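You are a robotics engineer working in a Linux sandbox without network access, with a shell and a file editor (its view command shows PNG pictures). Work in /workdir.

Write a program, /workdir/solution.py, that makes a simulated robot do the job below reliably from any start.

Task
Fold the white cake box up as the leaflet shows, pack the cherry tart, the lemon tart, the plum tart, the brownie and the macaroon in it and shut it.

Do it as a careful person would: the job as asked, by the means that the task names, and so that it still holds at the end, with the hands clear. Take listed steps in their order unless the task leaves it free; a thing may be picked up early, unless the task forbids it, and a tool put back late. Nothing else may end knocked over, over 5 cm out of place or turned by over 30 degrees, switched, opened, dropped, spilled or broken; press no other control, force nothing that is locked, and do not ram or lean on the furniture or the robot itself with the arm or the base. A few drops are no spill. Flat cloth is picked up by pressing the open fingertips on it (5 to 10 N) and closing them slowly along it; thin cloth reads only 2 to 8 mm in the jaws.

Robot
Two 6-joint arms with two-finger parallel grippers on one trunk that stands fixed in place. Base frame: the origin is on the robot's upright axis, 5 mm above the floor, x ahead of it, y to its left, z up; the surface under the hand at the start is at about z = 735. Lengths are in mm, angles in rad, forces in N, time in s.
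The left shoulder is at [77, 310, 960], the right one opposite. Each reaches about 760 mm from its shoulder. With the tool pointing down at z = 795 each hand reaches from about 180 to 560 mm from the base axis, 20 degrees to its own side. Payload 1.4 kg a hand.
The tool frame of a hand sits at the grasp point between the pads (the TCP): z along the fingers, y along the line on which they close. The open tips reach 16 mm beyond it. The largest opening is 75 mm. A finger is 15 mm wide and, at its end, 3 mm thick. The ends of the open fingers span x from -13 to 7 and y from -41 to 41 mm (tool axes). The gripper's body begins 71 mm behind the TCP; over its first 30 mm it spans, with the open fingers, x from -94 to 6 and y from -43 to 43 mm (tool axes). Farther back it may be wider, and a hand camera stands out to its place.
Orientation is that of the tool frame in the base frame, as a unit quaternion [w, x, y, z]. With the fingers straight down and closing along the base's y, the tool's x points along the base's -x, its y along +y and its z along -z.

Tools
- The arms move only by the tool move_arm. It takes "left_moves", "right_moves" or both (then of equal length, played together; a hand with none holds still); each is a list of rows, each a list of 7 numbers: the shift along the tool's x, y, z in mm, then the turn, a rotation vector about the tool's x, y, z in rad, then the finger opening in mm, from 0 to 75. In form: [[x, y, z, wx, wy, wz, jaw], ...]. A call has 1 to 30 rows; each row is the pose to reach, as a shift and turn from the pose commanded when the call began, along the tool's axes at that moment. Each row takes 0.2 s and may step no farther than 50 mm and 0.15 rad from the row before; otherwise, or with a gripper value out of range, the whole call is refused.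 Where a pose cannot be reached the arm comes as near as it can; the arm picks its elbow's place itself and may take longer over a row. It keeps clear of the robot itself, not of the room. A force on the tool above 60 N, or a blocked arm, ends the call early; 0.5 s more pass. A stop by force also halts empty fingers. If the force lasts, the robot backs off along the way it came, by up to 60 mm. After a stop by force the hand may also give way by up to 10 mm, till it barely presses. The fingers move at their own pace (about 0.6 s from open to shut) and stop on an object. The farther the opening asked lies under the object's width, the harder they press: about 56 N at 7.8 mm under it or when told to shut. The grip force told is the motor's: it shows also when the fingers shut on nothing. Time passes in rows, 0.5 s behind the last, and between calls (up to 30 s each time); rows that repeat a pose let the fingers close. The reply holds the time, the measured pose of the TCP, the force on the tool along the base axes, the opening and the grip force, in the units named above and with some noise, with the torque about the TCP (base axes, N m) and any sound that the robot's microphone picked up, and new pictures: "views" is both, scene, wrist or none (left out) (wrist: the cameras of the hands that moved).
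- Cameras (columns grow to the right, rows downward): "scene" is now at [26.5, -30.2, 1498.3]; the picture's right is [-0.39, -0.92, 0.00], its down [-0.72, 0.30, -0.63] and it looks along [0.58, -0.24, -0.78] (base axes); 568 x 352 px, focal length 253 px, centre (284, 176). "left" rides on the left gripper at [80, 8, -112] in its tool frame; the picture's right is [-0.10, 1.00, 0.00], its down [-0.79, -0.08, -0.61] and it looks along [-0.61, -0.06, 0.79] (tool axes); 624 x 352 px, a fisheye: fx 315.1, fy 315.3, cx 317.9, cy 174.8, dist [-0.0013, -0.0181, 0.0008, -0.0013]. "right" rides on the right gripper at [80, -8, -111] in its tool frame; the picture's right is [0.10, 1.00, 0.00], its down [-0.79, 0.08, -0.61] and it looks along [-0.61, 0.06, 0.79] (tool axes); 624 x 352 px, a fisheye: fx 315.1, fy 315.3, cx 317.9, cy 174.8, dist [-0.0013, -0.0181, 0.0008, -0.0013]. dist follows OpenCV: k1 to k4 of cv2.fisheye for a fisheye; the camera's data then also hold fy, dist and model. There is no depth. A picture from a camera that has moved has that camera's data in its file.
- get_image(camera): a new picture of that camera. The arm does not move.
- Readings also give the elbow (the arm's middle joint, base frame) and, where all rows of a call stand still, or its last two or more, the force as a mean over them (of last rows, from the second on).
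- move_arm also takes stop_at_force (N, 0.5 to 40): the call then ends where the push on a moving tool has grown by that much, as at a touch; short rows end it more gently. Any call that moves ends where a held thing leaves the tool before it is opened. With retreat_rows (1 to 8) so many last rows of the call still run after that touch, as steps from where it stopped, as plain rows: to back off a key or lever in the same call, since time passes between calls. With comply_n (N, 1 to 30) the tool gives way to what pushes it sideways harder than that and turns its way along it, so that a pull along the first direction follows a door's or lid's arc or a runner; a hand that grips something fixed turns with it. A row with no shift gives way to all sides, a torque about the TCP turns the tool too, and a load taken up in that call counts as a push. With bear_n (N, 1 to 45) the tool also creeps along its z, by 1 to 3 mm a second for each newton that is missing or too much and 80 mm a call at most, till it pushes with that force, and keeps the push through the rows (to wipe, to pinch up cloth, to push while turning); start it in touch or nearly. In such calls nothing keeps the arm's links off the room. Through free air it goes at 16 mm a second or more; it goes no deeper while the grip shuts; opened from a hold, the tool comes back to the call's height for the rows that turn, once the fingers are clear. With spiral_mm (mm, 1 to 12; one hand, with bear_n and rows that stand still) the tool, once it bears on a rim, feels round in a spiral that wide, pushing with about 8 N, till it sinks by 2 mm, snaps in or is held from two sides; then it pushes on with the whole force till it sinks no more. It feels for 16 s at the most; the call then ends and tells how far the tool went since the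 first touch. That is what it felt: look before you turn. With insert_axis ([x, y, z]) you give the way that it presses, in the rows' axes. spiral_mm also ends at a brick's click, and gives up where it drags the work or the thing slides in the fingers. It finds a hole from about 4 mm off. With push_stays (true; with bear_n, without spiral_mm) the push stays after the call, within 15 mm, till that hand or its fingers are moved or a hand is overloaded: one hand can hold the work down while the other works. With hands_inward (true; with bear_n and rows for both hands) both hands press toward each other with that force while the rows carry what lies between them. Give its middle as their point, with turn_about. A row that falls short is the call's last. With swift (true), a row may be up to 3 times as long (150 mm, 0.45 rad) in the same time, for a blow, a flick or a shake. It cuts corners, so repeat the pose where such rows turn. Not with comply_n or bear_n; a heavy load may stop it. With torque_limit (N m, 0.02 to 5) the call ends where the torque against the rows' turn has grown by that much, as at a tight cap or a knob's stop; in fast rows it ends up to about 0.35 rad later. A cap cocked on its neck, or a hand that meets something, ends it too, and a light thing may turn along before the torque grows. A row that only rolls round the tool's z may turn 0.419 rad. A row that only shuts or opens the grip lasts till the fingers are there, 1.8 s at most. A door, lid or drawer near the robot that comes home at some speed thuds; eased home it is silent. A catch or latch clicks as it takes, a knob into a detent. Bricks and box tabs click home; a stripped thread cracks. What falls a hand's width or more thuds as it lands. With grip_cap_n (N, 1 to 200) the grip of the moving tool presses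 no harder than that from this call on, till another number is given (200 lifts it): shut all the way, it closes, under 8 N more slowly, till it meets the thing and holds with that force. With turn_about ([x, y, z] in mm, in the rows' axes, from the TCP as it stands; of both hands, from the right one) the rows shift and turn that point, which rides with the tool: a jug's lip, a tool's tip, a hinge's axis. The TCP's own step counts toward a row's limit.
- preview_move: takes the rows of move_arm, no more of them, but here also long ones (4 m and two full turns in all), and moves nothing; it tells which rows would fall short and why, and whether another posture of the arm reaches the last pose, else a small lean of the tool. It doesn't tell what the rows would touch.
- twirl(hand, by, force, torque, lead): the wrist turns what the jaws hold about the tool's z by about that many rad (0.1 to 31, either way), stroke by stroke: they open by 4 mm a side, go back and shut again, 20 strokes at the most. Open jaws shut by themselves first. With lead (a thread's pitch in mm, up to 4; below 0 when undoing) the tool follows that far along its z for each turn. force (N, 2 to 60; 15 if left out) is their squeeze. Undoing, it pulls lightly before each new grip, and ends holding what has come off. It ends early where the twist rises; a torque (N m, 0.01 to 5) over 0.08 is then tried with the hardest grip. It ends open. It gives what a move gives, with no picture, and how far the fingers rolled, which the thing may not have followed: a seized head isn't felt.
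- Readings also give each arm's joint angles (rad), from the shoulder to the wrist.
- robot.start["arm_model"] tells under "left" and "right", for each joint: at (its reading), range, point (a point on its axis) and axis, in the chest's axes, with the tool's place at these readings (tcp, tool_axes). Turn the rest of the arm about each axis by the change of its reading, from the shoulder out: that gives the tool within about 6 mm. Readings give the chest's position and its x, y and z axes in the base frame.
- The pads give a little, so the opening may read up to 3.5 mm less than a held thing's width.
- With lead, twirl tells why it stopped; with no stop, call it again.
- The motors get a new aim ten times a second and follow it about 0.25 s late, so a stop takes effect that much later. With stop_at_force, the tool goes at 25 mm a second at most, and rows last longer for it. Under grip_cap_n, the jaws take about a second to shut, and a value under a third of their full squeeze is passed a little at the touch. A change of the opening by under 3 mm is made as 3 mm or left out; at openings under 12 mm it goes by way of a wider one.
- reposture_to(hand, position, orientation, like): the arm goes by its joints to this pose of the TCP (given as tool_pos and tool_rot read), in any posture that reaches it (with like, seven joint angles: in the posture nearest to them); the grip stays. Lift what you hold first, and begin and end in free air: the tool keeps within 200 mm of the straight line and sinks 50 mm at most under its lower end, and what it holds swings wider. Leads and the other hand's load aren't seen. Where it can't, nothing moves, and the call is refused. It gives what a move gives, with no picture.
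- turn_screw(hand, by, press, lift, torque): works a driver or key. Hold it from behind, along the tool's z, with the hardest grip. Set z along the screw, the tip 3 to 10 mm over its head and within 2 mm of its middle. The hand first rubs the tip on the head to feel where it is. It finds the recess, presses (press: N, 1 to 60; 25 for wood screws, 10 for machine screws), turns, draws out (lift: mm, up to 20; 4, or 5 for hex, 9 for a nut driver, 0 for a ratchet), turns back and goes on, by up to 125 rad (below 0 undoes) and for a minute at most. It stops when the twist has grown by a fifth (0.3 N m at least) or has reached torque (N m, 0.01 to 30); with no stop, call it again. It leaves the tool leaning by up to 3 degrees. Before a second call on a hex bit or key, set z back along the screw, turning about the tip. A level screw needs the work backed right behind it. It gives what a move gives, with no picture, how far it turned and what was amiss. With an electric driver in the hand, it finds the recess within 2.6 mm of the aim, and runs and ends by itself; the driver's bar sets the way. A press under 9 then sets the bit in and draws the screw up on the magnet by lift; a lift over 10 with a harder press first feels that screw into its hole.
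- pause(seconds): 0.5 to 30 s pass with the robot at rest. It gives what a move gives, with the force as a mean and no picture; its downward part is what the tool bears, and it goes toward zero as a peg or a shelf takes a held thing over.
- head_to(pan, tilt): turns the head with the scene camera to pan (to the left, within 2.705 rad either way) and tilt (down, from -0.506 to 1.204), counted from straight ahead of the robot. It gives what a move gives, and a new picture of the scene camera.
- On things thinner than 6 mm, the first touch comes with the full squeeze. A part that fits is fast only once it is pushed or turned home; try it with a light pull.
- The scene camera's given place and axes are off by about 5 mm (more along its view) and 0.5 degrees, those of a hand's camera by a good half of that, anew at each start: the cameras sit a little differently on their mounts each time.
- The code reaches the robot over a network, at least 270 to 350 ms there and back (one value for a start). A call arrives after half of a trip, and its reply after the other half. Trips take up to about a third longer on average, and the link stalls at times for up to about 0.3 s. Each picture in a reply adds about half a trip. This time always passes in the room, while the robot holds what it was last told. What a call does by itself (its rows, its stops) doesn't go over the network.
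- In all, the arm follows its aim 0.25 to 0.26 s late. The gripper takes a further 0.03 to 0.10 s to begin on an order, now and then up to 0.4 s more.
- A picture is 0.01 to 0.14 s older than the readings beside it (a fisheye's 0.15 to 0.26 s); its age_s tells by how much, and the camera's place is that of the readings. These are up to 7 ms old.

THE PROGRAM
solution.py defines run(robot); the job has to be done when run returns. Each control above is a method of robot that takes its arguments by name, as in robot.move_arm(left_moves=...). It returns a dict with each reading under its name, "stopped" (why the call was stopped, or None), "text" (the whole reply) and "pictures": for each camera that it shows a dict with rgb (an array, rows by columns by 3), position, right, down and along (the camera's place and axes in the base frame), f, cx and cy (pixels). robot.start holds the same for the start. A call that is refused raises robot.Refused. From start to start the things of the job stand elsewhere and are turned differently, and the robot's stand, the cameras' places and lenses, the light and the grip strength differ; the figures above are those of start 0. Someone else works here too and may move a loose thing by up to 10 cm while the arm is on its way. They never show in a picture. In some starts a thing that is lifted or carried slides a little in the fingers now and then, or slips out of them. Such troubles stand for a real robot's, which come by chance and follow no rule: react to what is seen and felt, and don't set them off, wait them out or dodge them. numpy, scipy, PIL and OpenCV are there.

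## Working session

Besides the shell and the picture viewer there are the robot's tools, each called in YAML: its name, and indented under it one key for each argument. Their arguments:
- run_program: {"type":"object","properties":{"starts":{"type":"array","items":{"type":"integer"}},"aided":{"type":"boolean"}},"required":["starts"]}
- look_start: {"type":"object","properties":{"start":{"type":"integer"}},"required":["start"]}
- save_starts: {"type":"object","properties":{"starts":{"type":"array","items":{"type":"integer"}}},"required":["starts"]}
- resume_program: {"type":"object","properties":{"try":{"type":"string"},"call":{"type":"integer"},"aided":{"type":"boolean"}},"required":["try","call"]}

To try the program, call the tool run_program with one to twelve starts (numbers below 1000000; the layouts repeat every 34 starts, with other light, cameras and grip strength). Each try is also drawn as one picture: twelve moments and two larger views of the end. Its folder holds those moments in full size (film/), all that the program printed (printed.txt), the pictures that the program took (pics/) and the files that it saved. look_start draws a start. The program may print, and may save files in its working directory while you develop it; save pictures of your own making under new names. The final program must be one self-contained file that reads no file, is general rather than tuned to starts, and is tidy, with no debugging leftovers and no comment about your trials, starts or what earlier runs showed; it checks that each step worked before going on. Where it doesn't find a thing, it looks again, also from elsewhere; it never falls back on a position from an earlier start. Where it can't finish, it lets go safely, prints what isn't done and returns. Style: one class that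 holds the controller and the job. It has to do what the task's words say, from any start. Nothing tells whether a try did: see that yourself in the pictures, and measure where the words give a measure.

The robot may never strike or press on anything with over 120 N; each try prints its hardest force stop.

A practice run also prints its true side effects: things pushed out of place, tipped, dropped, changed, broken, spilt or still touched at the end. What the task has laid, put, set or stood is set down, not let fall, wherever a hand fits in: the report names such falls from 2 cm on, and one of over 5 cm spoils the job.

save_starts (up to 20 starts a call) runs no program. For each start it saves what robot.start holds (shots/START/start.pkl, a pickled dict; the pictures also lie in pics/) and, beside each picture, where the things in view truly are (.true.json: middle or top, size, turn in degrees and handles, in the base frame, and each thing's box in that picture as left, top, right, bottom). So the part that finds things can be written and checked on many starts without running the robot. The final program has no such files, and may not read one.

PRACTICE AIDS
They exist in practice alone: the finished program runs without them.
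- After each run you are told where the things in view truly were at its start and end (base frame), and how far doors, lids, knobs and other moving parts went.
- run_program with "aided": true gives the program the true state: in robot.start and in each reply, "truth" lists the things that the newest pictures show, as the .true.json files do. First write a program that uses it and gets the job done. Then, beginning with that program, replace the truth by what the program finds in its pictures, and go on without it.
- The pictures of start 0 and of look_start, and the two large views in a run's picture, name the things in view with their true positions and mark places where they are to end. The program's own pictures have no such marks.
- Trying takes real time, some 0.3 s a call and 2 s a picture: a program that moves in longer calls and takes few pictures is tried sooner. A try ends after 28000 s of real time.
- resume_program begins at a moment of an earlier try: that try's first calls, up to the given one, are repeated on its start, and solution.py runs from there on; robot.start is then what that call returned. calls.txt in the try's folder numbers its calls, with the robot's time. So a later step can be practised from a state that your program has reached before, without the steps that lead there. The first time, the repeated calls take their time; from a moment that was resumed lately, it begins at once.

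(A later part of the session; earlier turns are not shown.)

run_program:
  starts: [50,40,20,43,31,19,26,32]
  aided: true

```text
start 50: the program ran to its end; ended at 512 s after 185 calls; force stops 0; side effects: none; picture: runs/143_start50/film.png
truly, at the start (base frame, mm): white cake box middle [495.0, -22.0, 750.0], turned -178.0 degrees; cherry tart middle [531.0, 290.0, 771.0], turned -25.0 degrees; white cake box inside top [495.0, -24.0, 751.0], turned -178.0 degrees; lemon tart middle [459.0, 325.0, 771.0], turned 12.0 degrees; plum tart middle [388.0, 360.0, 771.0], turned 49.0 degrees; brownie middle [532.0, 373.0, 772.0], turned -17.0 degrees; macaroon middle [451.0, 412.0, 773.0], turned -25.0 degrees; white cake box right side middle [378.0, -26.0, 750.0], turned to 0.0 degrees (shut 90.0, open 0.0); white cake box right front ear middle [374.0, 83.0, 750.0], turned to 0.0 degrees (shut 90.0, open 0.0); white cake box right back ear middle [382.0, -133.0, 750.0], turned to 0.0 degrees (shut 90.0, open 0.0); white cake box front wall middle [491.0, 85.0, 750.0], turned to -0.0 degrees (shut 90.0, open 0.0); white cake box wall top middle [490.0, 109.0, 750.0], turned to -0.0 degrees (shut 90.0, open 0.0); white cake box inner wall middle [489.0, 132.0, 750.0], turned to 0.0 degrees (shut 90.0, open 0.0); cooling board middle [475.0, 359.0, 754.0], turned 65.0 degrees; white cake box back wall middle [499.0, -129.0, 750.0], turned to -0.0 degrees (shut 90.0, open 0.0); white cake box right lid wing middle [395.0, -238.0, 750.0], turned to 0.0 degrees (shut 90.0, open 0.0)
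truly, at the end (base frame, mm): white cake box middle [619.0, -11.0, 750.0], turned -179.0 degrees; cherry tart middle [531.0, 290.0, 771.0], turned -25.0 degrees; white cake box inside top [619.0, -12.0, 752.0], turned -179.0 degrees; lemon tart middle [459.0, 325.0, 771.0], turned 12.0 degrees; plum tart middle [388.0, 360.0, 771.0], turned 49.0 degrees; brownie middle [532.0, 373.0, 772.0], turned -17.0 degrees; macaroon middle [451.0, 412.0, 773.0], turned -25.0 degrees; cooling board middle [475.0, 359.0, 754.0], turned 65.0 degrees; white cake box right lid wing middle [514.0, -224.0, 750.0], turned to 0.0 degrees (shut 90.0, open 0.0)
truly, parts that move: white cake box right side turns from 90 (shut) to 0 (open) degrees: 0 at the start, 0 to 3.4 on the way, 1.3 at the end; white cake box right front ear turns from 90 (shut) to 0 (open) degrees: 0 at the start, 0 to 0.1 on the way, 0.1 at the end; white cake box right back ear turns from 90 (shut) to 0 (open) degrees: 0 at the start, 0 to 0.5 on the way, 0.5 at the end; white cake box front wall turns from 90 (shut) to 0 (open) degrees: -0 at the start, -0 to 0.3 on the way, 0 at the end; white cake box wall top turns from 90 (shut) to 0 (open) degrees: -0 at the start, -0 to -0 on the way, -0 at the end; white cake box inner wall turns from 90 (shut) to 0 (open) degrees: 0 at the start, 0 to 0 on the way, 0 at the end; white cake box back wall turns from 90 (shut) to 0 (open) degrees: -0 at the start, -0 to 0.1 on the way, -0 at the end; white cake box right lid wing turns from 90 (shut) to 0 (open) degrees: 0 at the start, 0 to 0 on the way, 0 at the end
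Not done: fold one side up, fold the other side up, crease the top of the front wall, fold the right wing in, fold the left wing in, fold the flap in.

start 40: the program ran to its end; ended at 1026 s after 374 calls; force stops 0; side effects: none; picture: runs/143_start40/film.png
truly, at the start (base frame, mm): white cake box middle [469.0, -120.0, 745.0], turned -170.0 degrees; cherry tart middle [451.0, 229.0, 767.0], turned -153.0 degrees; white cake box inside top [469.0, -121.0, 747.0], turned -170.0 degrees; lemon tart middle [523.0, 265.0, 767.0], turned -116.0 degrees; plum tart middle [595.0, 300.0, 767.0], turned -79.0 degrees; brownie middle [516.0, 178.0, 768.0], turned -145.0 degrees; macaroon middle [597.0, 218.0, 768.0], turned -153.0 degrees; white cake box right front ear middle [335.0, -33.0, 745.0], turned to 0.0 degrees (shut 90.0, open 0.0); white cake box right side middle [354.0, -140.0, 745.0], turned to 0.0 degrees (shut 90.0, open 0.0); cooling board middle [540.0, 232.0, 750.0], turned -63.0 degrees; white cake box front wall middle [450.0, -14.0, 745.0], turned to -0.0 degrees (shut 90.0, open 0.0); white cake box wall top middle [446.0, 9.0, 745.0], turned to -0.0 degrees (shut 90.0, open 0.0); white cake box inner wall middle [442.0, 32.0, 745.0], turned to 0.0 degrees (shut 90.0, open 0.0); white cake box right back ear middle [373.0, -245.0, 745.0], turned to 0.0 degrees (shut 90.0, open 0.0); white cake box back wall middle [488.0, -225.0, 745.0], turned to -0.0 degrees (shut 90.0, open 0.0); white cake box left front ear middle [565.0, 8.0, 745.0], turned to 0.0 degrees (shut 90.0, open 0.0)
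truly, at the end (base frame, mm): white cake box middle [429.0, -83.0, 746.0], turned 177.0 degrees; cherry tart middle [451.0, 229.0, 767.0], turned -153.0 degrees; white cake box inside top [429.0, -84.0, 747.0], turned 177.0 degrees; lemon tart middle [523.0, 265.0, 767.0], turned -116.0 degrees; plum tart middle [595.0, 300.0, 767.0], turned -79.0 degrees; brownie middle [516.0, 178.0, 768.0], turned -145.0 degrees; macaroon middle [597.0, 218.0, 768.0], turned -153.0 degrees; white cake box lid flap middle [413.0, -389.0, 746.0], turned to 0.0 degrees (shut 90.0, open 0.0); white cake box right lid wing middle [310.0, -289.0, 746.0], turned to 0.0 degrees (shut 90.0, open 0.0); white cake box lid middle [418.0, -292.0, 745.0], turned to 0.0 degrees (shut 90.0, open 0.0); white cake box right back ear middle [321.0, -184.0, 765.0], turned to -0.7 degrees (shut 90.0, open 0.0); white cake box left lid wing middle [525.0, -300.0, 746.0], turned to 0.0 degrees (shut 90.0, open 0.0); white cake box back wall middle [423.0, -190.0, 746.0], turned to -0.0 degrees (shut 90.0, open 0.0)
truly, parts that move: white cake box right front ear turns from 90 (shut) to 0 (open) degrees: 0 at the start, -4.7 to 0 on the way, -0.7 at the end; white cake box right side turns from 90 (shut) to 0 (open) degrees: 0 at the start, 0 to 136.6 on the way, 75.6 at the end; white cake box front wall turns from 90 (shut) to 0 (open) degrees: -0 at the start, -0.1 to 0.2 on the way, -0 at the end; white cake box wall top turns from 90 (shut) to 0 (open) degrees: -0 at the start, -0 to 1.7 on the way, 0.3 at the end; white cake box inner wall turns from 90 (shut) to 0 (open) degrees: 0 at the start, -0.2 to 1.3 on the way, -0.1 at the end; white cake box right back ear turns from 90 (shut) to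 0 (open) degrees: 0 at the start, -4.7 to 0 on the way, -0.7 at the end; white cake box back wall turns from 90 (shut) to 0 (open) degrees: -0 at the start, -0.1 to 0.1 on the way, -0 at the end; white cake box left front ear turns from 90 (shut) to 0 (open) degrees: 0 at the start, -5 to 0.1 on the way, -0.6 at the end
Not done: crease the top of the front wall, fold the right wing in, fold the left wing in, fold the flap in.

start 20: the program ran to its end; ended at 608 s after 228 calls; force stops 0; side effects: none; picture: runs/143_start20/film.png
truly, at the start (base frame, mm): white cake box middle [417.0, -49.0, 747.0], turned -174.0 degrees; cherry tart middle [408.0, 350.0, 768.0], turned 107.0 degrees; white cake box inside top [418.0, -50.0, 749.0], turned -174.0 degrees; lemon tart middle [430.0, 273.0, 768.0], turned 144.0 degrees; plum tart middle [453.0, 196.0, 768.0], turned -179.0 degrees; brownie middle [346.0, 294.0, 770.0], turned 115.0 degrees; macaroon middle [372.0, 208.0, 770.0], turned 107.0 degrees; white cake box right front ear middle [290.0, 47.0, 747.0], turned to 0.0 degrees (shut 90.0, open 0.0); white cake box right side middle [301.0, -61.0, 747.0], turned to 0.0 degrees (shut 90.0, open 0.0); white cake box front wall middle [406.0, 58.0, 747.0], turned to -0.0 degrees (shut 90.0, open 0.0); white cake box wall top middle [404.0, 82.0, 747.0], turned to -0.0 degrees (shut 90.0, open 0.0); white cake box right back ear middle [312.0, -167.0, 747.0], turned to 0.0 degrees (shut 90.0, open 0.0); cooling board middle [395.0, 262.0, 752.0], turned -163.0 degrees; white cake box inner wall middle [401.0, 105.0, 747.0], turned to 0.0 degrees (shut 90.0, open 0.0); white cake box back wall middle [429.0, -155.0, 747.0], turned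 to -0.0 degrees (shut 90.0, open 0.0); white cake box left front ear middle [522.0, 72.0, 747.0], turned to 0.0 degrees (shut 90.0, open 0.0)
truly, at the end (base frame, mm): white cake box middle [409.0, -80.0, 747.0], turned -176.0 degrees; cherry tart middle [408.0, 350.0, 768.0], turned 107.0 degrees; white cake box inside top [410.0, -82.0, 749.0], turned -176.0 degrees; lemon tart middle [430.0, 273.0, 768.0], turned 144.0 degrees; plum tart middle [453.0, 196.0, 768.0], turned -179.0 degrees; brownie middle [346.0, 294.0, 770.0], turned 115.0 degrees; macaroon middle [372.0, 208.0, 770.0], turned 107.0 degrees; white cake box right lid wing middle [316.0, -298.0, 751.0], turned to 14.9 degrees (shut 90.0, open 0.0); white cake box lid flap middle [429.0, -385.0, 752.0], turned to 17.2 degrees (shut 90.0, open 0.0); white cake box lid middle [423.0, -289.0, 747.0], turned to 0.0 degrees (shut 90.0, open 0.0); cooling board middle [395.0, 262.0, 752.0], turned -163.0 degrees; white cake box right back ear middle [313.0, -193.0, 766.0], turned to -8.0 degrees (shut 90.0, open 0.0); white cake box left lid wing middle [530.0, -285.0, 751.0], turned to 12.6 degrees (shut 90.0, open 0.0); white cake box back wall middle [416.0, -187.0, 747.0], turned to -0.0 degrees (shut 90.0, open 0.0)
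truly, parts that move: white cake box right front ear turns from 90 (shut) to 0 (open) degrees: 0 at the start, -27.9 to 0 on the way, -8 at the end; white cake box right side turns from 90 (shut) to 0 (open) degrees: 0 at the start, 0 to 146.7 on the way, 78.3 at the end; white cake box front wall turns from 90 (shut) to 0 (open) degrees: -0 at the start, -0 to 0.3 on the way, -0 at the end; white cake box wall top turns from 90 (shut) to 0 (open) degrees: -0 at the start, -0 to 44.9 on the way, 18.4 at the end; white cake box right back ear turns from 90 (shut) to 0 (open) degrees: 0 at the start, -27.9 to 0 on the way, -8 at the end; white cake box inner wall turns from 90 (shut) to 0 (open) degrees: 0 at the start, -1.2 to 14.7 on the way, -0.8 at the end; white cake box back wall turns from 90 (shut) to 0 (open) degrees: -0 at the start, -0.1 to 0.2 on the way, -0 at the end; white cake box left front ear turns from 90 (shut) to 0 (open) degrees: 0 at the start, -9.1 to 0.2 on the way, 0.2 at the end
The box is folded, packed and shut.

start 43: the program ran to its end; ended at 590 s after 193 calls; force stops 0; side effects: none; picture: runs/143_start43/film.png
truly, at the start (base frame, mm): white cake box middle [487.0, -250.0, 750.0], turned 11.0 degrees; cherry tart middle [608.0, 114.0, 771.0], turned -7.0 degrees; white cake box inside top [487.0, -248.0, 752.0], turned 11.0 degrees; lemon tart middle [529.0, 125.0, 771.0], turned 30.0 degrees; plum tart middle [450.0, 135.0, 771.0], turned 67.0 degrees; brownie middle [582.0, 193.0, 773.0], turned 1.0 degrees; macaroon middle [493.0, 204.0, 773.0], turned -7.0 degrees; white cake box left back ear middle [352.0, -168.0, 750.0], turned to 0.0 degrees (shut 90.0, open 0.0); white cake box left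 lid wing middle [341.0, -62.0, 750.0], turned to 0.0 degrees (shut 90.0, open 0.0); white cake box lid middle [447.0, -44.0, 750.0], turned to 0.0 degrees (shut 90.0, open 0.0); white cake box back wall middle [467.0, -145.0, 750.0], turned to -0.0 degrees (shut 90.0, open 0.0); white cake box left side middle [372.0, -272.0, 750.0], turned to -0.0 degrees (shut 90.0, open 0.0); white cake box lid flap middle [428.0, 51.0, 750.0], turned to 0.1 degrees (shut 90.0, open 0.0); white cake box right lid wing middle [552.0, -21.0, 750.0], turned to 0.0 degrees (shut 90.0, open 0.0); white cake box left front ear middle [393.0, -379.0, 750.0], turned to -0.0 degrees (shut 90.0, open 0.0); white cake box right back ear middle [581.0, -123.0, 750.0], turned to 0.0 degrees (shut 90.0, open 0.0)
truly, at the end (base frame, mm): white cake box middle [476.0, -114.0, 750.0], turned 169.0 degrees; cherry tart middle [608.0, 114.0, 771.0], turned -7.0 degrees; white cake box inside top [475.0, -116.0, 752.0], turned 169.0 degrees; lemon tart middle [529.0, 125.0, 771.0], turned 30.0 degrees; plum tart middle [450.0, 135.0, 771.0], turned 67.0 degrees; brownie middle [582.0, 193.0, 773.0], turned 1.0 degrees; macaroon middle [493.0, 204.0, 773.0], turned -7.0 degrees; white cake box lid flap middle [416.0, -415.0, 754.0], turned to 13.1 degrees (shut 90.0, open 0.0); white cake box right lid wing middle [329.0, -302.0, 753.0], turned to 9.8 degrees (shut 90.0, open 0.0); white cake box lid middle [435.0, -320.0, 750.0], turned to 0.0 degrees (shut 90.0, open 0.0); white cake box right back ear middle [357.0, -199.0, 770.0], turned to 0.6 degrees (shut 90.0, open 0.0); white cake box left lid wing middle [540.0, -343.0, 754.0], turned to 14.7 degrees (shut 90.0, open 0.0); white cake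 box back wall middle [455.0, -220.0, 750.0], turned to -0.0 degrees (shut 90.0, open 0.0)
truly, parts that move: white cake box left back ear turns from 90 (shut) to 0 (open) degrees: 0 at the start, -10.7 to 0.5 on the way, 0.4 at the end; white cake box left lid wing turns from 90 (shut) to 0 (open) degrees: 0 at the start, 0 to 38.8 on the way, 14.7 at the end; white cake box lid turns from 90 (shut) to 0 (open) degrees: 0 at the start, 0 to 0.1 on the way, 0 at the end; white cake box back wall turns from 90 (shut) to 0 (open) degrees: -0 at the start, -0.1 to 0.4 on the way, -0 at the end; white cake box left side turns from 90 (shut) to 0 (open) degrees: -0 at the start, -0 to 139.4 on the way, 78.5 at the end; white cake box lid flap turns from 90 (shut) to 0 (open) degrees: 0.1 at the start, 0.1 to 36.6 on the way, 13.1 at the end; white cake box right lid wing turns from 90 (shut) to 0 (open) degrees: 0 at the start, 0 to 9.9 on the way, 9.8 at the end; white cake box left front ear turns from 90 (shut) to 0 (open) degrees: -0 at the start, -10.8 to 0.5 on the way, 0.5 at the end
The box is folded, packed and shut.

start 31: the program ran to its end; ended at 483 s after 172 calls; force stops 0; side effects: none; picture: runs/143_start31/film.png
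truly, at the start (base frame, mm): white cake box middle [410.0, -6.0, 733.0], turned -164.0 degrees; cherry tart middle [317.0, 404.0, 754.0], turned 107.0 degrees; white cake box inside top [411.0, -7.0, 734.0], turned -164.0 degrees; lemon tart middle [339.0, 327.0, 754.0], turned 144.0 degrees; plum tart middle [361.0, 250.0, 754.0], turned -179.0 degrees; brownie middle [255.0, 349.0, 755.0], turned 115.0 degrees; macaroon middle [280.0, 262.0, 756.0], turned 107.0 degrees; white cake box right front ear middle [268.0, 67.0, 733.0], turned to 0.0 degrees (shut 90.0, open 0.0); white cake box right side middle [297.0, -38.0, 733.0], turned to 0.0 degrees (shut 90.0, open 0.0); white cake box front wall middle [381.0, 97.0, 733.0], turned to -0.0 degrees (shut 90.0, open 0.0); white cake box wall top middle [374.0, 120.0, 733.0], turned to -0.0 degrees (shut 90.0, open 0.0); white cake box inner wall middle [368.0, 143.0, 733.0], turned to 0.0 degrees (shut 90.0, open 0.0); white cake box right back ear middle [327.0, -140.0, 733.0], turned to 0.0 degrees (shut 90.0, open 0.0); cooling board middle [304.0, 316.0, 737.0], turned -163.0 degrees; white cake box back wall middle [440.0, -109.0, 733.0], turned to -0.0 degrees (shut 90.0, open 0.0); white cake box left front ear middle [493.0, 131.0, 733.0], turned to 0.0 degrees (shut 90.0, open 0.0)
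truly, at the end (base frame, mm): white cake box middle [491.0, -19.0, 733.0], turned 166.0 degrees; cherry tart middle [317.0, 404.0, 754.0], turned 107.0 degrees; white cake box inside top [490.0, -21.0, 734.0], turned 166.0 degrees; lemon tart middle [339.0, 327.0, 754.0], turned 144.0 degrees; plum tart middle [361.0, 250.0, 754.0], turned -179.0 degrees; brownie middle [255.0, 349.0, 755.0], turned 115.0 degrees; macaroon middle [280.0, 262.0, 756.0], turned 107.0 degrees; cooling board middle [304.0, 316.0, 737.0], turned -163.0 degrees; white cake box lid flap middle [415.0, -316.0, 737.0], turned to 13.9 degrees (shut 90.0, open 0.0); white cake box right lid wing middle [334.0, -198.0, 736.0], turned to 12.2 degrees (shut 90.0, open 0.0); white cake box lid middle [439.0, -222.0, 733.0], turned to 0.0 degrees (shut 90.0, open 0.0)
truly, parts that move: white cake box right front ear turns from 90 (shut) to 0 (open) degrees: 0 at the start, -16.2 to 0.2 on the way, -3 at the end; white cake box right side turns from 90 (shut) to 0 (open) degrees: 0 at the start, 0 to 141.8 on the way, 78.8 at the end; white cake box front wall turns from 90 (shut) to 0 (open) degrees: -0 at the start, -0.1 to 0.3 on the way, -0 at the end; white cake box wall top turns from 90 (shut) to 0 (open) degrees: -0 at the start, -0 to 42.7 on the way, 17 at the end; white cake box inner wall turns from 90 (shut) to 0 (open) degrees: 0 at the start, -1.4 to 14.9 on the way, -0.8 at the end; white cake box right back ear turns from 90 (shut) to 0 (open) degrees: 0 at the start, -16.2 to 0.1 on the way, -3 at the end; white cake box back wall turns from 90 (shut) to 0 (open) degrees: -0 at the start, -0.3 to 0.1 on the way, -0 at the end; white cake box left front ear turns from 90 (shut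) to 0 (open) degrees: 0 at the start, -8 to 0 on the way, -0 at the end
The box is folded, packed and shut.

start 19: the program ran to its end; ended at 338 s after 104 calls; force stops 0; side effects: none; picture: runs/143_start19/film.png
truly, at the start (base frame, mm): white cake box middle [480.0, -255.0, 745.0], turned 159.0 degrees; cherry tart middle [415.0, 105.0, 767.0], turned -130.0 degrees; white cake box inside top [479.0, -257.0, 747.0], turned 159.0 degrees; lemon tart middle [467.0, 166.0, 767.0], turned -93.0 degrees; plum tart middle [520.0, 226.0, 767.0], turned -56.0 degrees; brownie middle [495.0, 84.0, 768.0], turned -122.0 degrees; macaroon middle [554.0, 152.0, 768.0], turned -130.0 degrees; white cake box right front ear middle [410.0, -111.0, 745.0], turned to 0.0 degrees (shut 90.0, open 0.0); white cake box right side middle [371.0, -213.0, 745.0], turned to 0.0 degrees (shut 90.0, open 0.0); cooling board middle [496.0, 142.0, 750.0], turned -40.0 degrees; white cake box right back ear middle [332.0, -312.0, 745.0], turned to 0.0 degrees (shut 90.0, open 0.0); white cake box front wall middle [519.0, -155.0, 745.0], turned to -0.0 degrees (shut 90.0, open 0.0); white cake box wall top middle [528.0, -133.0, 745.0], turned to -0.0 degrees (shut 90.0, open 0.0); white cake box inner wall middle [536.0, -111.0, 745.0], turned to 0.0 degrees (shut 90.0, open 0.0); white cake box back wall middle [441.0, -355.0, 745.0], turned to -0.0 degrees (shut 90.0, open 0.0); white cake box right lid wing middle [303.0, -414.0, 745.0], turned to 0.0 degrees (shut 90.0, open 0.0)
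truly, at the end (base frame, mm): white cake box middle [413.0, -192.0, 746.0], turned -174.0 degrees; cherry tart middle [415.0, 105.0, 767.0], turned -130.0 degrees; white cake box inside top [414.0, -194.0, 747.0], turned -174.0 degrees; lemon tart middle [467.0, 166.0, 767.0], turned -93.0 degrees; plum tart middle [520.0, 226.0, 767.0], turned -56.0 degrees; brownie middle [495.0, 84.0, 768.0], turned -122.0 degrees; macaroon middle [554.0, 152.0, 768.0], turned -130.0 degrees; white cake box right lid wing middle [328.0, -413.0, 749.0], turned to 13.6 degrees (shut 90.0, open 0.0); white cake box right back ear middle [324.0, -308.0, 766.0], turned to 0.9 degrees (shut 90.0, open 0.0); white cake box lid flap middle [444.0, -497.0, 750.0], turned to 15.6 degrees (shut 90.0, open 0.0); white cake box lid middle [434.0, -400.0, 745.0], turned to 0.1 degrees (shut 90.0, open 0.0); white cake box back wall middle [424.0, -299.0, 746.0], turned to -0.1 degrees (shut 90.0, open 0.0); white cake box right side middle [313.0, -202.0, 766.0], turned to 78.5 degrees (shut 90.0, open 0.0); white cake box left lid wing middle [541.0, -392.0, 748.0], turned to 10.2 degrees (shut 90.0, open 0.0); white cake box left back ear middle [525.0, -288.0, 765.0], turned to 0.1 degrees (shut 90.0, open 0.0); white cake box right front ear middle [303.0, -93.0, 766.0], turned to 0.7 degrees (shut 90.0, open 0.0)
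truly, parts that move: white cake box right front ear turns from 90 (shut) to 0 (open) degrees: 0 at the start, -14.4 to 0.9 on the way, 0.7 at the end; white cake box right side turns from 90 (shut) to 0 (open) degrees: 0 at the start, 0 to 141.2 on the way, 78.5 at the end; white cake box right back ear turns from 90 (shut) to 0 (open) degrees: 0 at the start, -14.3 to 0.9 on the way, 0.9 at the end; white cake box front wall turns from 90 (shut) to 0 (open) degrees: -0 at the start, -0 to 0.2 on the way, 0 at the end; white cake box wall top turns from 90 (shut) to 0 (open) degrees: -0 at the start, -0 to 48 on the way, 20.6 at the end; white cake box inner wall turns from 90 (shut) to 0 (open) degrees: 0 at the start, -1 to 13.3 on the way, -0.7 at the end; white cake box back wall turns from 90 (shut) to 0 (open) degrees: -0 at the start, -0.1 to -0 on the way, -0.1 at the end; white cake box right lid wing turns from 90 (shut) to 0 (open) degrees: 0 at the start, 0 to 37.4 on the way, 13.6 at the end
The box is folded, packed and shut.

start 26: the program ran to its end; ended at 344 s after 103 calls; force stops 0; side effects: none; picture: runs/143_start26/film.png
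truly, at the start (base frame, mm): white cake box middle [478.0, -201.0, 739.0], turned -165.0 degrees; cherry tart middle [501.0, 255.0, 760.0], turned 151.0 degrees; white cake box inside top [478.0, -203.0, 740.0], turned -165.0 degrees; lemon tart middle [570.0, 216.0, 760.0], turned -172.0 degrees; plum tart middle [640.0, 176.0, 760.0], turned -135.0 degrees; brownie middle [495.0, 173.0, 761.0], turned 159.0 degrees; macaroon middle [573.0, 128.0, 762.0], turned 151.0 degrees; white cake box right front ear middle [337.0, -125.0, 739.0], turned to 0.0 degrees (shut 90.0, open 0.0); white cake box wall top middle [445.0, -74.0, 739.0], turned to -0.0 degrees (shut 90.0, open 0.0); white cake box inner wall middle [439.0, -52.0, 739.0], turned to 0.0 degrees (shut 90.0, open 0.0); white cake box front wall middle [451.0, -98.0, 739.0], turned to -0.0 degrees (shut 90.0, open 0.0); white cake box right side middle [365.0, -231.0, 739.0], turned to 0.0 degrees (shut 90.0, open 0.0); white cake box right back ear middle [392.0, -334.0, 739.0], turned to 0.0 degrees (shut 90.0, open 0.0); white cake box left front ear middle [564.0, -67.0, 739.0], turned to 0.0 degrees (shut 90.0, open 0.0); white cake box back wall middle [505.0, -305.0, 739.0], turned to -0.0 degrees (shut 90.0, open 0.0); white cake box left side middle [591.0, -172.0, 739.0], turned to 0.0 degrees (shut 90.0, open 0.0)
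truly, at the end (base frame, mm): white cake box middle [443.0, -96.0, 739.0], turned 177.0 degrees; cherry tart middle [501.0, 255.0, 760.0], turned 151.0 degrees; white cake box inside top [443.0, -98.0, 740.0], turned 177.0 degrees; lemon tart middle [570.0, 216.0, 760.0], turned -172.0 degrees; plum tart middle [640.0, 176.0, 760.0], turned -135.0 degrees; brownie middle [495.0, 173.0, 761.0], turned 159.0 degrees; macaroon middle [573.0, 128.0, 762.0], turned 151.0 degrees; white cake box right lid wing middle [326.0, -303.0, 742.0], turned to 12.9 degrees (shut 90.0, open 0.0); white cake box lid flap middle [429.0, -403.0, 742.0], turned to 12.9 degrees (shut 90.0, open 0.0); white cake box lid middle [434.0, -306.0, 739.0], turned to 0.1 degrees (shut 90.0, open 0.0); white cake box right back ear middle [337.0, -198.0, 759.0], turned to -2.7 degrees (shut 90.0, open 0.0); white cake box left lid wing middle [541.0, -313.0, 743.0], turned to 13.7 degrees (shut 90.0, open 0.0); white cake box back wall middle [438.0, -204.0, 739.0], turned to -0.1 degrees (shut 90.0, open 0.0)
truly, parts that move: white cake box right front ear turns from 90 (shut) to 0 (open) degrees: 0 at the start, -17.3 to 0 on the way, -2.6 at the end; white cake box wall top turns from 90 (shut) to 0 (open) degrees: -0 at the start, -0 to 31.8 on the way, 10.9 at the end; white cake box inner wall turns from 90 (shut) to 0 (open) degrees: 0 at the start, 0 to 31.7 on the way, 10.5 at the end; white cake box front wall turns from 90 (shut) to 0 (open) degrees: -0 at the start, -0 to 0.3 on the way, 0 at the end; white cake box right side turns from 90 (shut) to 0 (open) degrees: 0 at the start, 0 to 144.2 on the way, 78.5 at the end; white cake box right back ear turns from 90 (shut) to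 0 (open) degrees: 0 at the start, -17.6 to 0 on the way, -2.7 at the end; white cake box left front ear turns from 90 (shut) to 0 (open) degrees: 0 at the start, -15.1 to 0.2 on the way, 0 at the end; white cake box back wall turns from 90 (shut) to 0 (open) degrees: -0 at the start, -0.4 to 0.1 on the way, -0.1 at the end
The box is folded, packed and shut.

start 32: the program ran to its end; ended at 380 s after 116 calls; force stops 0; side effects: none; picture: runs/143_start32/film.png
truly, at the start (base frame, mm): white cake box middle [437.0, -156.0, 745.0], turned -154.0 degrees; cherry tart middle [516.0, 118.0, 767.0], turned 8.0 degrees; white cake box inside top [438.0, -157.0, 747.0], turned -154.0 degrees; lemon tart middle [436.0, 108.0, 767.0], turned 45.0 degrees; plum tart middle [357.0, 97.0, 767.0], turned 82.0 degrees; brownie middle [471.0, 187.0, 768.0], turned 16.0 degrees; macaroon middle [381.0, 176.0, 768.0], turned 8.0 degrees; cooling board middle [431.0, 144.0, 750.0], turned 98.0 degrees; white cake box right front ear middle [284.0, -110.0, 745.0], turned to 0.0 degrees (shut 90.0, open 0.0); white cake box inner wall middle [368.0, -17.0, 745.0], turned to 0.0 degrees (shut 90.0, open 0.0); white cake box wall top middle [379.0, -38.0, 745.0], turned to -0.0 degrees (shut 90.0, open 0.0); white cake box front wall middle [389.0, -59.0, 745.0], turned to -0.0 degrees (shut 90.0, open 0.0); white cake box right side middle [332.0, -208.0, 745.0], turned to 0.0 degrees (shut 90.0, open 0.0); white cake box left front ear middle [493.0, -6.0, 745.0], turned to 0.0 degrees (shut 90.0, open 0.0); white cake box right back ear middle [380.0, -303.0, 745.0], turned to 0.0 degrees (shut 90.0, open 0.0); white cake box left side middle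 [542.0, -103.0, 745.0], turned to 0.0 degrees (shut 90.0, open 0.0)
truly, at the end (base frame, mm): white cake box middle [407.0, -152.0, 745.0], turned -173.0 degrees; cherry tart middle [516.0, 118.0, 767.0], turned 8.0 degrees; white cake box inside top [407.0, -154.0, 747.0], turned -173.0 degrees; lemon tart middle [436.0, 108.0, 767.0], turned 45.0 degrees; plum tart middle [357.0, 97.0, 767.0], turned 82.0 degrees; brownie middle [471.0, 187.0, 768.0], turned 16.0 degrees; macaroon middle [381.0, 176.0, 768.0], turned 8.0 degrees; white cake box right lid wing middle [329.0, -375.0, 755.0], turned to 35.9 degrees (shut 90.0, open 0.0); white cake box lid flap middle [444.0, -456.0, 749.0], turned to 11.5 degrees (shut 90.0, open 0.0); white cake box right back ear middle [319.0, -270.0, 765.0], turned to -0.3 degrees (shut 90.0, open 0.0); white cake box lid middle [432.0, -360.0, 745.0], turned to 0.0 degrees (shut 90.0, open 0.0); white cake box back wall middle [420.0, -258.0, 745.0], turned to -0.0 degrees (shut 90.0, open 0.0); white cake box right side middle [306.0, -164.0, 766.0], turned to 76.5 degrees (shut 90.0, open 0.0); white cake box left lid wing middle [539.0, -349.0, 751.0], turned to 19.2 degrees (shut 90.0, open 0.0); white cake box left back ear middle [519.0, -245.0, 766.0], turned to 1.2 degrees (shut 90.0, open 0.0)
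truly, parts that move: white cake box right front ear turns from 90 (shut) to 0 (open) degrees: 0 at the start, -7 to 0 on the way, -0.3 at the end; white cake box inner wall turns from 90 (shut) to 0 (open) degrees: 0 at the start, -0.1 to 15.4 on the way, 1.2 at the end; white cake box wall top turns from 90 (shut) to 0 (open) degrees: -0 at the start, -0 to 42.1 on the way, 16.9 at the end; white cake box front wall turns from 90 (shut) to 0 (open) degrees: -0 at the start, -0.1 to 0.2 on the way, 0 at the end; white cake box right side turns from 90 (shut) to 0 (open) degrees: 0 at the start, 0 to 137.6 on the way, 76.5 at the end; white cake box left front ear turns from 90 (shut) to 0 (open) degrees: 0 at the start, -12.8 to 1.1 on the way, 1.1 at the end; white cake box right back ear turns from 90 (shut) to 0 (open) degrees: 0 at the start, -6.9 to 0 on the way, -0.3 at the end; white cake box left side turns from 90 (shut) to 0 (open) degrees: 0 at the start, 0 to 142.4 on the way, 79.2 at the end
The box is folded, packed and shut.
```

```bash
cd /workdir; python3 dev/fl.py 143 | cut -c1-200; grep -h "FAIL\|EXC\|!!" runs/143*/notes.txt | cut -c1-120
```

```text
t19
sideR 8 r+1/0/0) (-3.7)w62g22>8>27>38>78
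sideL 26 r+1/25/0) ()w61g17d64>1 (s-3)w65g16>10>27d16>42d13>75
top 55 r+1/0/0 (P24s-3)w59g9>12>20
wingR 72 r+1/0/0 (s-3)w61g19d-14>11
wingL 82 r+1/0/0 (-1.6s-3)w63g16>13
flap 95 r-1/0/0 (-4.4s-3)w61g17>16
t20
sideR 7 r+1/-25/0) (-3.7)w50g0>3 (P24s3)w61g8>9d-12>24>34>78
sideL 34 r-1/50/22) (s3)w50g0d16>4 (s4.5)w63g13d24>8 (s1.5)w50g6>12>25>45>78
top 76 r+1/0/12 (P24s1.5)w54g0>0 (-3.7P24s4.5)w58g6>11>18
wingR 96 r+1/0/0 (s4.5)w41g0>0 (s4.5)w40g0>2 (s4.5)w40g0>6 (s4.5)w61g15>14
wingL 137 r+1/0/0 (s4.5)w39g0d21>-1 (s1.5)w41g0d15>-1 (s4.5)w40g0d25>-1 (-3.7s1.5)w41g0d13>-1 (s4.5)w40g0d23>-1>-0>-0
wingL 188 r-1/0/0 (s1.5)w42g0d19>2 (-3.7s-1.5)w42g0>11
flap 207 r-1/0/0 (s-1.5)w52g0>5 (s1.5)w62g16>20
t26
sideR 7 r-1/-50/22) ()w62g17>8>26>41>78
sideL 32 r+1/50/0) ()w64g17>10>26>41>78
top 51 r+1/0/22 (P24)w52g0>10>21
wingR 71 r+1/-25/0 ()w63g16>14
wingL 82 r+1/0/0 ()w60g17>16
flap 93 r-1/0/0 (-3.7)w62g17>17
t31
sideL 7 l+1/0/22) ()w53g12>7 (-3.7)w51g10>12>29>78
sideR 37 r+1/25/22) (-1.6)w62g16>7 ()w61g15>11d-13>30>79
top 65 r+1/0/22 (-1.6P24)w53g0>-1 (-1.6P24s3)w53g0>-0 (-1.6P24s4.5)w54g0d15>-0 (P24s4.5)w54g7>10>17
wingR 115 r+1/25/12 (s4.5)w62g16>12
wingL 126 r+1/0/0 (-3.7s4.5)w41g0>-0 (s4.5)w42g0>0 (s4.5)w40g0>6 (s4.5)w58g15>16
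flap 163 r-1/0/0 (-4.4s4.5)w63g15>19
t32
sideR 7 r-1/0/0) ()w57g17>9>27>47>77
sideL 31 r+1/0/0) ()w59g16>10>24>43>79
top 49 r+1/0/0 (P24)w54g0>2 (P24s3)w55g4>11>17
wingR 70 r+1/0/0 (s3)w54g0>8>36
wingL 84 r+1/0/0 (s3)w50g0>8 (s3)w58g10>20
flap 105 r-1/0/0 (s3)w64g14>14
t40
sideR 11 r+1/25/22) ()w48g0>0 (s3)w50g0>0 (s4.5)w48g0>4 (s4.5)w60g11>11d-16>21>38d-13>76
sideL 60 r+1/0/0) (s4.5)w50g0d15>1 (-1.6s4.5)w48g0d19>1 (-1.6s1.5)w49g0d17>1 (s4.5)w49g0d16>1 (s4.5)w48g0d17>2>1>0
sideL 118 r+1/50/0) (s4.5)w48g0d15>0 (s4.5)w48g0d17>1 (s4.5)w50g0d15>1 (s4.5)w52g0d14>5 (s4.5)w64g17>15>26>50>76
top 176 r+1/0/22 (P24s4.5)w55g0>0 (-3.7P24s4.5)w54g0>0 (-3.7P24s4.5)w55g0>-0 (P24s4.5)w53g0>0 (P24s4.5)w53g0>0>-0>0
top 227 r+1/0/22 (-3.7P24s4.5)w55g0>-0 (-3.7P24s4.5)w55g0>0 (P24s4.5)w52g0>0 (P24s4.5)w52g0>0 (P24s4.5)w52g0>0>-0>0
top 278 r+1/0/22 (P24s4.5)w53g0>-0 (-3.7P24s4.5)w52g0>-0 (P24s4.5)w53g0>0 (-3.7P24s4.5)w52g0>0 (P24s4.5)w53g0>0>-0>0
top 329 r+1/0/22 (P24s4.5)w53g0>-0 (P24s4.5)w54g0>0 (-3.7P24s4.5)w55g0>0 (-3.7P24s4.5)w54g0>-0 (-3.7P24s4.5)w55g0>-0
t43
sideL 11 r-1/-50/22) ()w51g0>3 (s3)w61g14>11d-14>26>51d-14>79
sideR 49 r-1/-25/22) (s3)w48g0>3 (-3.7s4.5)w59g14>11d-14>26>49>79
top 76 r+1/0/0 (P24s4.5)w52g0>-1 (P24s4.5)w55g0>1 (P24s4.5)w58g6>12>23
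wingR 110 r-1/-25/22 (s4.5)w41g0>0 (s4.5)w39g0>1 (-3.7s4.5)w39g0>9>12
wingL 147 r+1/0/0 (-3.7s4.5)w40g0>1 (-3.7s4.5)w39g0>1 (s4.5)w40g0d13>4 (s4.5)w58g11>15
flap 184 r-1/0/0 (-4.4s4.5)w63g18>17
t50
sideR 11 r+1/50/22) ()w48g0d-15>0 (s3)w48g0>1 (s4.5)w48g0>1 (s4.5)w50g0>2 (s4.5)w48g0>1>0>2
sideR 64 r+1/-50/22) (s4.5)w48g0d14>1 (s4.5)w50g0>0 (s4.5)w51g0>1 (s4.5)w48g0>0 (s4.5)w50g0>0>0>1
sideR 121 l-1/50/22) (s4.5)w49g0d54>-0 (s1.5)w49g0>-1 (s4.5)w49g0d56>1 (s1.5)w48g0>-1 (s4.5)w48g0d36>1 (s1.5)>11>2
185 FAIL a flap springs back too far ['fold_flap:1210']
 64 FAIL the arms do not reach ['make_room:2193', 'make_room:1683']
114 FAIL a flap springs back too far ['<lambda>:2068', 'fold_flap:1210']
220 FAIL a flap springs back too far ['fold_flap:1210']
272 FAIL a flap springs back too far ['fold_flap:1210']
322 FAIL a flap springs back too far ['fold_flap:1210']
373 FAIL a flap springs back too far ['fold_flap:1210']
 58 FAIL a flap springs back too far ['<lambda>:2068', 'fold_flap:1210']
114 FAIL a flap springs back too far ['<lambda>:2068', 'fold_flap:1210']
180 FAIL the left arm cannot reach a pose ['<lambda>:2068', 'fold_flap:1197', 'prise:2185', 'prise:1157', 'move:444', 'a
184 FAIL the arms do not reach ['make_room:2193', 'make_room:1683']
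```

```bash
cd /workdir; cat > dev/gv.py <<'P'
"""joint give at the end of level_on, by flap"""
import sys; sys.path.insert(0,'/workdir/dev')
from ov import *
for run in sys.argv[1:]:
    L=load(runs(run.replace('_','_start'))[0]); by={e['n']:(r,e) for _,r,e in L if e}; s,_,_=at(L,5); seen=set(); N=open('/workdir/runs/'+run.replace('_','_start')+'/notes.txt').read().split('\n')
    for i,l in enumerate(N):
        if ' level ' in l and 'bend' in N[i+1]:
            name=N[i+1].split()[2]
            if name in seen: continue
            seen.add(name); n=int(l.split()[0]); r,e=by[n]; h='right' if 'right_moves' in e['args'] else 'left'; aim=by[n+1][1]['pre']['aim'][h]; q=np.delete(r[h+'_joint angles'],2)
            print(run,name,l.split()[3],(100*(aim-q)).round().astype(int),round(np.linalg.norm(s.forward(h,aim)[0][:3,3]-r[h+'_tool_pos'])),round(r[h+'_ft_force'][2]))
P
python3 dev/gv.py 143_20 143_43; grep -l "blocked" runs/1*/notes.txt | tr '\n' ' '; grep -h "blocked" runs/*/notes.txt | awk '{print $NF}' | sort | uniq -c
```

```text
143_20 sideR P30 [  1  11   7  -4 -12   2] 69 29
143_20 sideL P30s3 [-1 19 11  6  7  1] 146 30
143_20 top P24s1.5 [ 1 16  9  1  2 -1] 113 27
143_20 wingR P30s4.5 [  0   9   5   7 -16   1] 72 27
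143_20 wingL P30s4.5 [ 0 16  9 -2 11  1] 112 30
143_20 flap P30s-1.5 [  0  13   6 -12  -2   1] 66 31
143_43 sideL P30 [ 0 13  6  3 -6  4] 73 32
143_43 sideR P30s3 [-1 12  7  2 -5  3] 76 32
143_43 top P24s4.5 [  0  14   6 -20   0   1] 71 30
143_43 wingR P30s4.5 [-1 15  6  2 -4  3] 83 38
143_43 wingL P30s4.5 [  0  18   8 -11  14   3] 108 32
143_43 flap P30s4.5 [ -2  15   6 -24   1  -3] 74 33
runs/117_start31/notes.txt runs/131_start34/notes.txt runs/134_start17/notes.txt runs/141_start50/notes.txt       2 'move:399']
      5 'move:465']
      1 'move:467']
      1 'move:471']
      1 ['move:465']
      7 bend
      1 exp
      1 hold_down
      1 one)
      1 prise2
      1 roll_down
```

```bash
cd /workdir; python3 - <<'P'
p='dev/p4_fold.py'; s=open(p).read()
def rep(a,b):
    global s
    assert s.count(a)==1,a
    s=s.replace(a,b)
a=s.index("        The pinch is light till"); b=s.index("    def bend(self")
s=s[:a]+'''        The top of the front wall is pinched gently, or the crease next to it would bend in its stead.
        """
        def bearable(press):
            way = at(HEEL, 75, press=press, share=.5)
            return self.off_trunk(hand, way) > 2 and (press <= PRESS + 6 or self.give(hand, self.joints(hand), way.push)[1] < .19)

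        above, ((_, width, start), *path), at = self.approach(name, stance, 90)
        hand, gentle, spare = stance.hand, name == 'top', at.args[2] - 10
        pinch, gentle_pinch, most, shove = PRISES[misses % len(PRISES)]
        press = next((press for press in np.arange(most - 6 * gentle, PRESS, -3) if bearable(press)), PRESS)
        pressing, shove = partial(at, jaw=75, press=press, share=.5), shove - 3 * self.slippery
        self.move(**{hand: [above, at(HEEL, 75, 10), at(HEEL, 75, 2)._replace(speed=30), pressing(HEEL)]}, speed=100)
        first = self.level_on(hand, pressing, self.crease(name)[:3, 0])
        ways = [pressing(first + 6.5 * part, share=.5 - .2 * part, shove=shove * min(6 * part, 1))._replace(jaw=width - spare)
                for part in np.linspace(-.25, 1, 21).clip(0) ** 1.5]
        path = [point for point in path if first + 7 < point[0] and (gentle or point[0] < 17)]
        ways += [pressing(tilt, jaw=jaw, share=.35 * (1 - tilt / TILT), shove=shove)._replace(jaw=jaw - spare) for tilt, jaw, _ in path]
        self.move(**{hand: ways}, speed=20, grip=gentle_pinch if gentle else pinch)
        return path[-1][2] - start + self.angle(name), at

'''+s[b:]
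rep("shove=min(self.shove, 0) / 2)","shove=-1.5 * self.slippery)")
rep('''        """Strokes a flap till it is seen to rest steeply enough.

        Where the card slips on the fingers, they shove it inward, so that the table takes some of the pinch;
        where it slips on the table, they hold it back.
        """''','''        """Strokes a flap till it is seen to rest steeply enough. Once the card has slid on the table, the strokes hold it back."""''')
rep('''            drift = gap(self.tool(stance.hand), self.goal[stance.hand].pose)[:3] @ self.crease(name)[:3, 1]
''','''            drift = gap(self.tool(stance.hand), self.goal[stance.hand].pose)[:3] @ self.crease(name)[:3, 1]
            self.slippery |= drift > 20 and not misses
''')
rep('''            if drift > 18 or self.angle(name) < FLAT - 2:
                self.shove = np.clip(self.shove + (-3 if drift > 18 else 3), -3, 4.5)
''','')
rep("self.prise(name, stance, misses + self.failures)","self.prise(name, stance, misses)")
rep("PRISES[misses % len(PRISES)]","PRISES[misses]")
rep("or misses > 4:","or misses == len(PRISES):")
rep("for _ in range(14):","for _ in range(18):")
open(p,'w').write(s)
p='dev/p1_arm.py'; s=open(p).read(); rep("self.shove = 0.","self.slippery = False"); open(p,'w').write(s)
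p='dev/p0_head.py'; s=open(p).read()
rep("# For each kind of flap the angle","""# One try after another to prise a flat flap up: the pinch, a gentle pinch, the most press and an inward shove (N).
PRISES = [(22, 9, 30, 0), (26.5, 11, 30, 0), (26.5, 13, 39, 3.5), (19, 15, 39, 0), (23, 17, 39, 3.5)]

# For each kind of flap the angle""")
open(p,'w').write(s)
p='dev/dbg.py'; s=open(p).read()
rep("""f's{s.shove:g}'*bool(s.shove)""","""'*'*int(s.slippery)""")
open(p,'w').write(s)
p='dev/p5_plan.py'; s=open(p).read()
rep("product(range(-120, 121, 15), range(-120, 121, 15), [0])","product(range(-180, 121, 15), range(-240, 241, 15), [0])")
open(p,'w').write(s)
P
dev/mk.sh dev/e_pr.py; W=300 dev/fk.sh 50 43 1 9; grep -h "FOLD ONE" /tmp/fk_{50,43,1,9}.txt; cat dev/part.sh
```

```text
== 50:  4 DRAG [501.4 -21.4 182. ] -> [484. 48.3 182. ]; 25 SLIDE [484. 48.3 182. ] -> [445. 50. 193.]; 66 SLIDE [445. 50. 193.] -> [535. -75. 169.]; 85 SLIDE [535. -75. 169.] -> [460. -50. 169.];121 END t 324 cpu 21;
== 43:  4 DRAG [ 488.2 -239. 11.1] -> [ 463.2 -239. 11.1]; 23 SLIDE [ 463.2 -239. 11.1] -> [ 505. -200. 169.]; 78 SLIDE [ 505. -200. 169.] -> [ 460. -150. 177.];113 END t 289 cpu 8;
== 1:  4 DRAG [ 502.6 -192. 198.1] -> [ 449.2 -156.5 198.1]; 24 SLIDE [ 449.2 -156.5 198.1] -> [ 430. -150. 185.];109 END t 268 cpu 5;
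== 9:  4 DRAG [ 488.2 -239. 11.1] -> [ 463.2 -239. 11.1]; 23 SLIDE [ 463.2 -239. 11.1] -> [ 505. -200. 169.]; 78 SLIDE [ 505. -200. 169.] -> [ 460. -150. 177.];113 END t 289 cpu 8;
  4 FOLD ONE SIDE UP (sideR l-1/50/22) room 17 cpu 3
  4 FOLD ONE SIDE UP (sideL r+1/-25/0) room 22 cpu 0
  4 FOLD ONE SIDE UP (sideR r+1/0/0) room 27 cpu 1
  4 FOLD ONE SIDE UP (sideL r+1/-25/0) room 22 cpu 0
#!/bin/bash
# part.sh RUN_START CALL 'from step' 'to step'
cd /workdir; (cat dev/e_part.py; echo "FROM,TO='$3','$4'") > /tmp/e_part.py; dev/mk.sh /tmp/e_part.py runs/${1%_*}_start${1#*_} $2
```

```bash
cd /workdir; python3 - <<'P'
p='dev/p4_fold.py'; s=open(p).read()
def rep(a,b):
    global s
    assert s.count(a)==1,a
    s=s.replace(a,b)
rep('''        """With the outer fingertip braced at the front wall's foot, the inner one levels the inner wall and rolls it over."""
        frame = self.crease('front')
''','''        """With the outer fingertip braced at the front wall's foot, the inner one levels the inner wall and rolls it over.

        Every other try presses nearer to the front wall, in case the card has bent at the farther of its two creases.
        """
        frame, flat = self.crease('front'), (46, 52) if self.failures % 2 else (42, 60)
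''')
rep("finer([(62, 60), (51, 57), (42, 60)], 3)), at(42, 60, force=(-8, -20))]","finer([(62, 60), (51, 57), flat], 3)), at(*flat, force=(-8, -20))]")
rep("finer([(42, 60), (35, 54), (30, 47)","finer([flat, (35, flat[1] / 2 + 24), (30, 47)")
open(p,'w').write(s)
P
cat dev/e_part.py; dev/mk.sh dev/exp.py runs/135_start50 12
```

```text
def exp(s):
    steps=CakeBoxPacker.steps(s); names=[t.what for t in steps]
    a=[i for i,n in enumerate(names) if FROM in n][0]; b=[i for i,n in enumerate(names) if TO in n][0]
    for i in range(a,b+1):
        try: steps[i].do(s.make_room(steps[i:]))
        except Trouble as t: s.failed(steps[i],t); break
```

resume_program:
  try: "135_start50"
  call: 12
  aided: true

```text
start 50: the program ran to its end; ended at 446 s after 131 calls; force stops 0; side effects: none; picture: runs/144_start50/film.png
truly, at the start (base frame, mm): white cake box middle [495.0, -22.0, 750.0], turned -178.0 degrees; cherry tart middle [531.0, 290.0, 771.0], turned -25.0 degrees; white cake box inside top [495.0, -24.0, 751.0], turned -178.0 degrees; lemon tart middle [459.0, 325.0, 771.0], turned 12.0 degrees; plum tart middle [388.0, 360.0, 771.0], turned 49.0 degrees; brownie middle [532.0, 373.0, 772.0], turned -17.0 degrees; macaroon middle [451.0, 412.0, 773.0], turned -25.0 degrees; white cake box right side middle [378.0, -26.0, 750.0], turned to 0.0 degrees (shut 90.0, open 0.0); white cake box right front ear middle [374.0, 83.0, 750.0], turned to 0.0 degrees (shut 90.0, open 0.0); white cake box right back ear middle [382.0, -133.0, 750.0], turned to 0.0 degrees (shut 90.0, open 0.0); white cake box front wall middle [491.0, 85.0, 750.0], turned to -0.0 degrees (shut 90.0, open 0.0); white cake box wall top middle [490.0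, 109.0, 750.0], turned to -0.0 degrees (shut 90.0, open 0.0); white cake box inner wall middle [489.0, 132.0, 750.0], turned to 0.0 degrees (shut 90.0, open 0.0); cooling board middle [475.0, 359.0, 754.0], turned 65.0 degrees; white cake box back wall middle [499.0, -129.0, 750.0], turned to -0.0 degrees (shut 90.0, open 0.0); white cake box right lid wing middle [395.0, -238.0, 750.0], turned to 0.0 degrees (shut 90.0, open 0.0)
truly, at the end (base frame, mm): white cake box middle [439.0, 61.0, 750.0], turned -179.0 degrees; cherry tart middle [531.0, 290.0, 771.0], turned -25.0 degrees; white cake box inside top [439.0, 59.0, 752.0], turned -179.0 degrees; lemon tart middle [459.0, 325.0, 771.0], turned 12.0 degrees; plum tart middle [388.0, 360.0, 771.0], turned 49.0 degrees; brownie middle [532.0, 373.0, 772.0], turned -17.0 degrees; macaroon middle [451.0, 412.0, 773.0], turned -25.0 degrees; cooling board middle [475.0, 359.0, 754.0], turned 65.0 degrees; white cake box lid flap middle [447.0, -246.0, 750.0], turned to 0.0 degrees (shut 90.0, open 0.0); white cake box right lid wing middle [337.0, -154.0, 750.0], turned to 0.0 degrees (shut 90.0, open 0.0); white cake box right front ear middle [319.0, 167.0, 750.0], turned to 0.0 degrees (shut 90.0, open 0.0); white cake box inner wall middle [435.0, 215.0, 750.0], turned to -0.0 degrees (shut 90.0, open 0.0); white cake box wall top middle [436.0, 192.0, 750.0], turned to -0.0 degrees (shut 90.0, open 0.0)
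truly, parts that move: white cake box right side turns from 90 (shut) to 0 (open) degrees: 0 at the start, 0 to 0.1 on the way, 0.1 at the end; white cake box right front ear turns from 90 (shut) to 0 (open) degrees: 0 at the start, 0 to 0.1 on the way, 0 at the end; white cake box right back ear turns from 90 (shut) to 0 (open) degrees: 0 at the start, 0 to 0.7 on the way, 0.7 at the end; white cake box front wall turns from 90 (shut) to 0 (open) degrees: -0 at the start, -0 to 0.2 on the way, 0.1 at the end; white cake box wall top turns from 90 (shut) to 0 (open) degrees: -0 at the start, -0 to -0 on the way, -0 at the end; white cake box inner wall turns from 90 (shut) to 0 (open) degrees: 0 at the start, 0 to 0 on the way, -0 at the end; white cake box back wall turns from 90 (shut) to 0 (open) degrees: -0 at the start, -0 to 0.1 on the way, -0 at the end; white cake box right lid wing turns from 90 (shut) to 0 (open) degrees: 0 at the start, 0 to 0 on the way, 0 at the end
Not done: fold one side up, fold the other side up, fold the right back ear in, fold the left back ear in, fold the right front ear in, fold the left front ear in, crease the top of the front wall, fold the front wall up, roll the inner wall over and lock its tabs, fold the right wing in, fold the left wing in, fold the flap in, fold the back wall up, bring the box to where it can be shut, pack the cherry tart, pack the lemon tart, pack the plum tart, pack the brownie, pack the macaroon, shut the lid.
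```

```bash
cd /workdir; python3 dev/fl.py 144 | cut -c1-200; W=150 dev/sm.sh 144; dev/part.sh 135_26 121 'roll the inner wall over and lock its tabs' 'roll the inner wall over and lock its tabs'
```

```text
t50
sideR 12 r+1/50/22) ()w49g0d-16>0 ()w49g0d-15>0 (P33)w50g0d-13>1 (P33)w50g0>1 (P33)w50g0d-13>1>-0>1>-0>-2
sideR 67 r+1/-50/22) ()w49g0d-17>-0 ()w49g0d-18>-0 (P33)w50g0d-14>-0 (P33)w47g0>-0 (P33)w50g0d-13>-0>0>1
sideL 118 l+1/-50/22) ()w50g0>1 ()w50g0>1 (-3.7)w48g0>1
== 144_start50: slides 3
 54 FAIL a flap springs back too far ['<lambda>:2070', 'fold_flap:1209']
 60 FAIL the arms do not reach ['make_room:2195', 'make_room:1685']
110 FAIL a flap springs back too far ['<lambda>:2070', 'fold_flap:1209']
142 FAIL the left arm cannot reach a pose ['<lambda>:2070', 'fold_flap:1197', 'prise:2187', 'prise:1155', 'move:447', 'aims:432']
143 END t 446 cpu 27
Not done: fold one side up, fold the other side up, fold the right back ear in, fold the left back e
```

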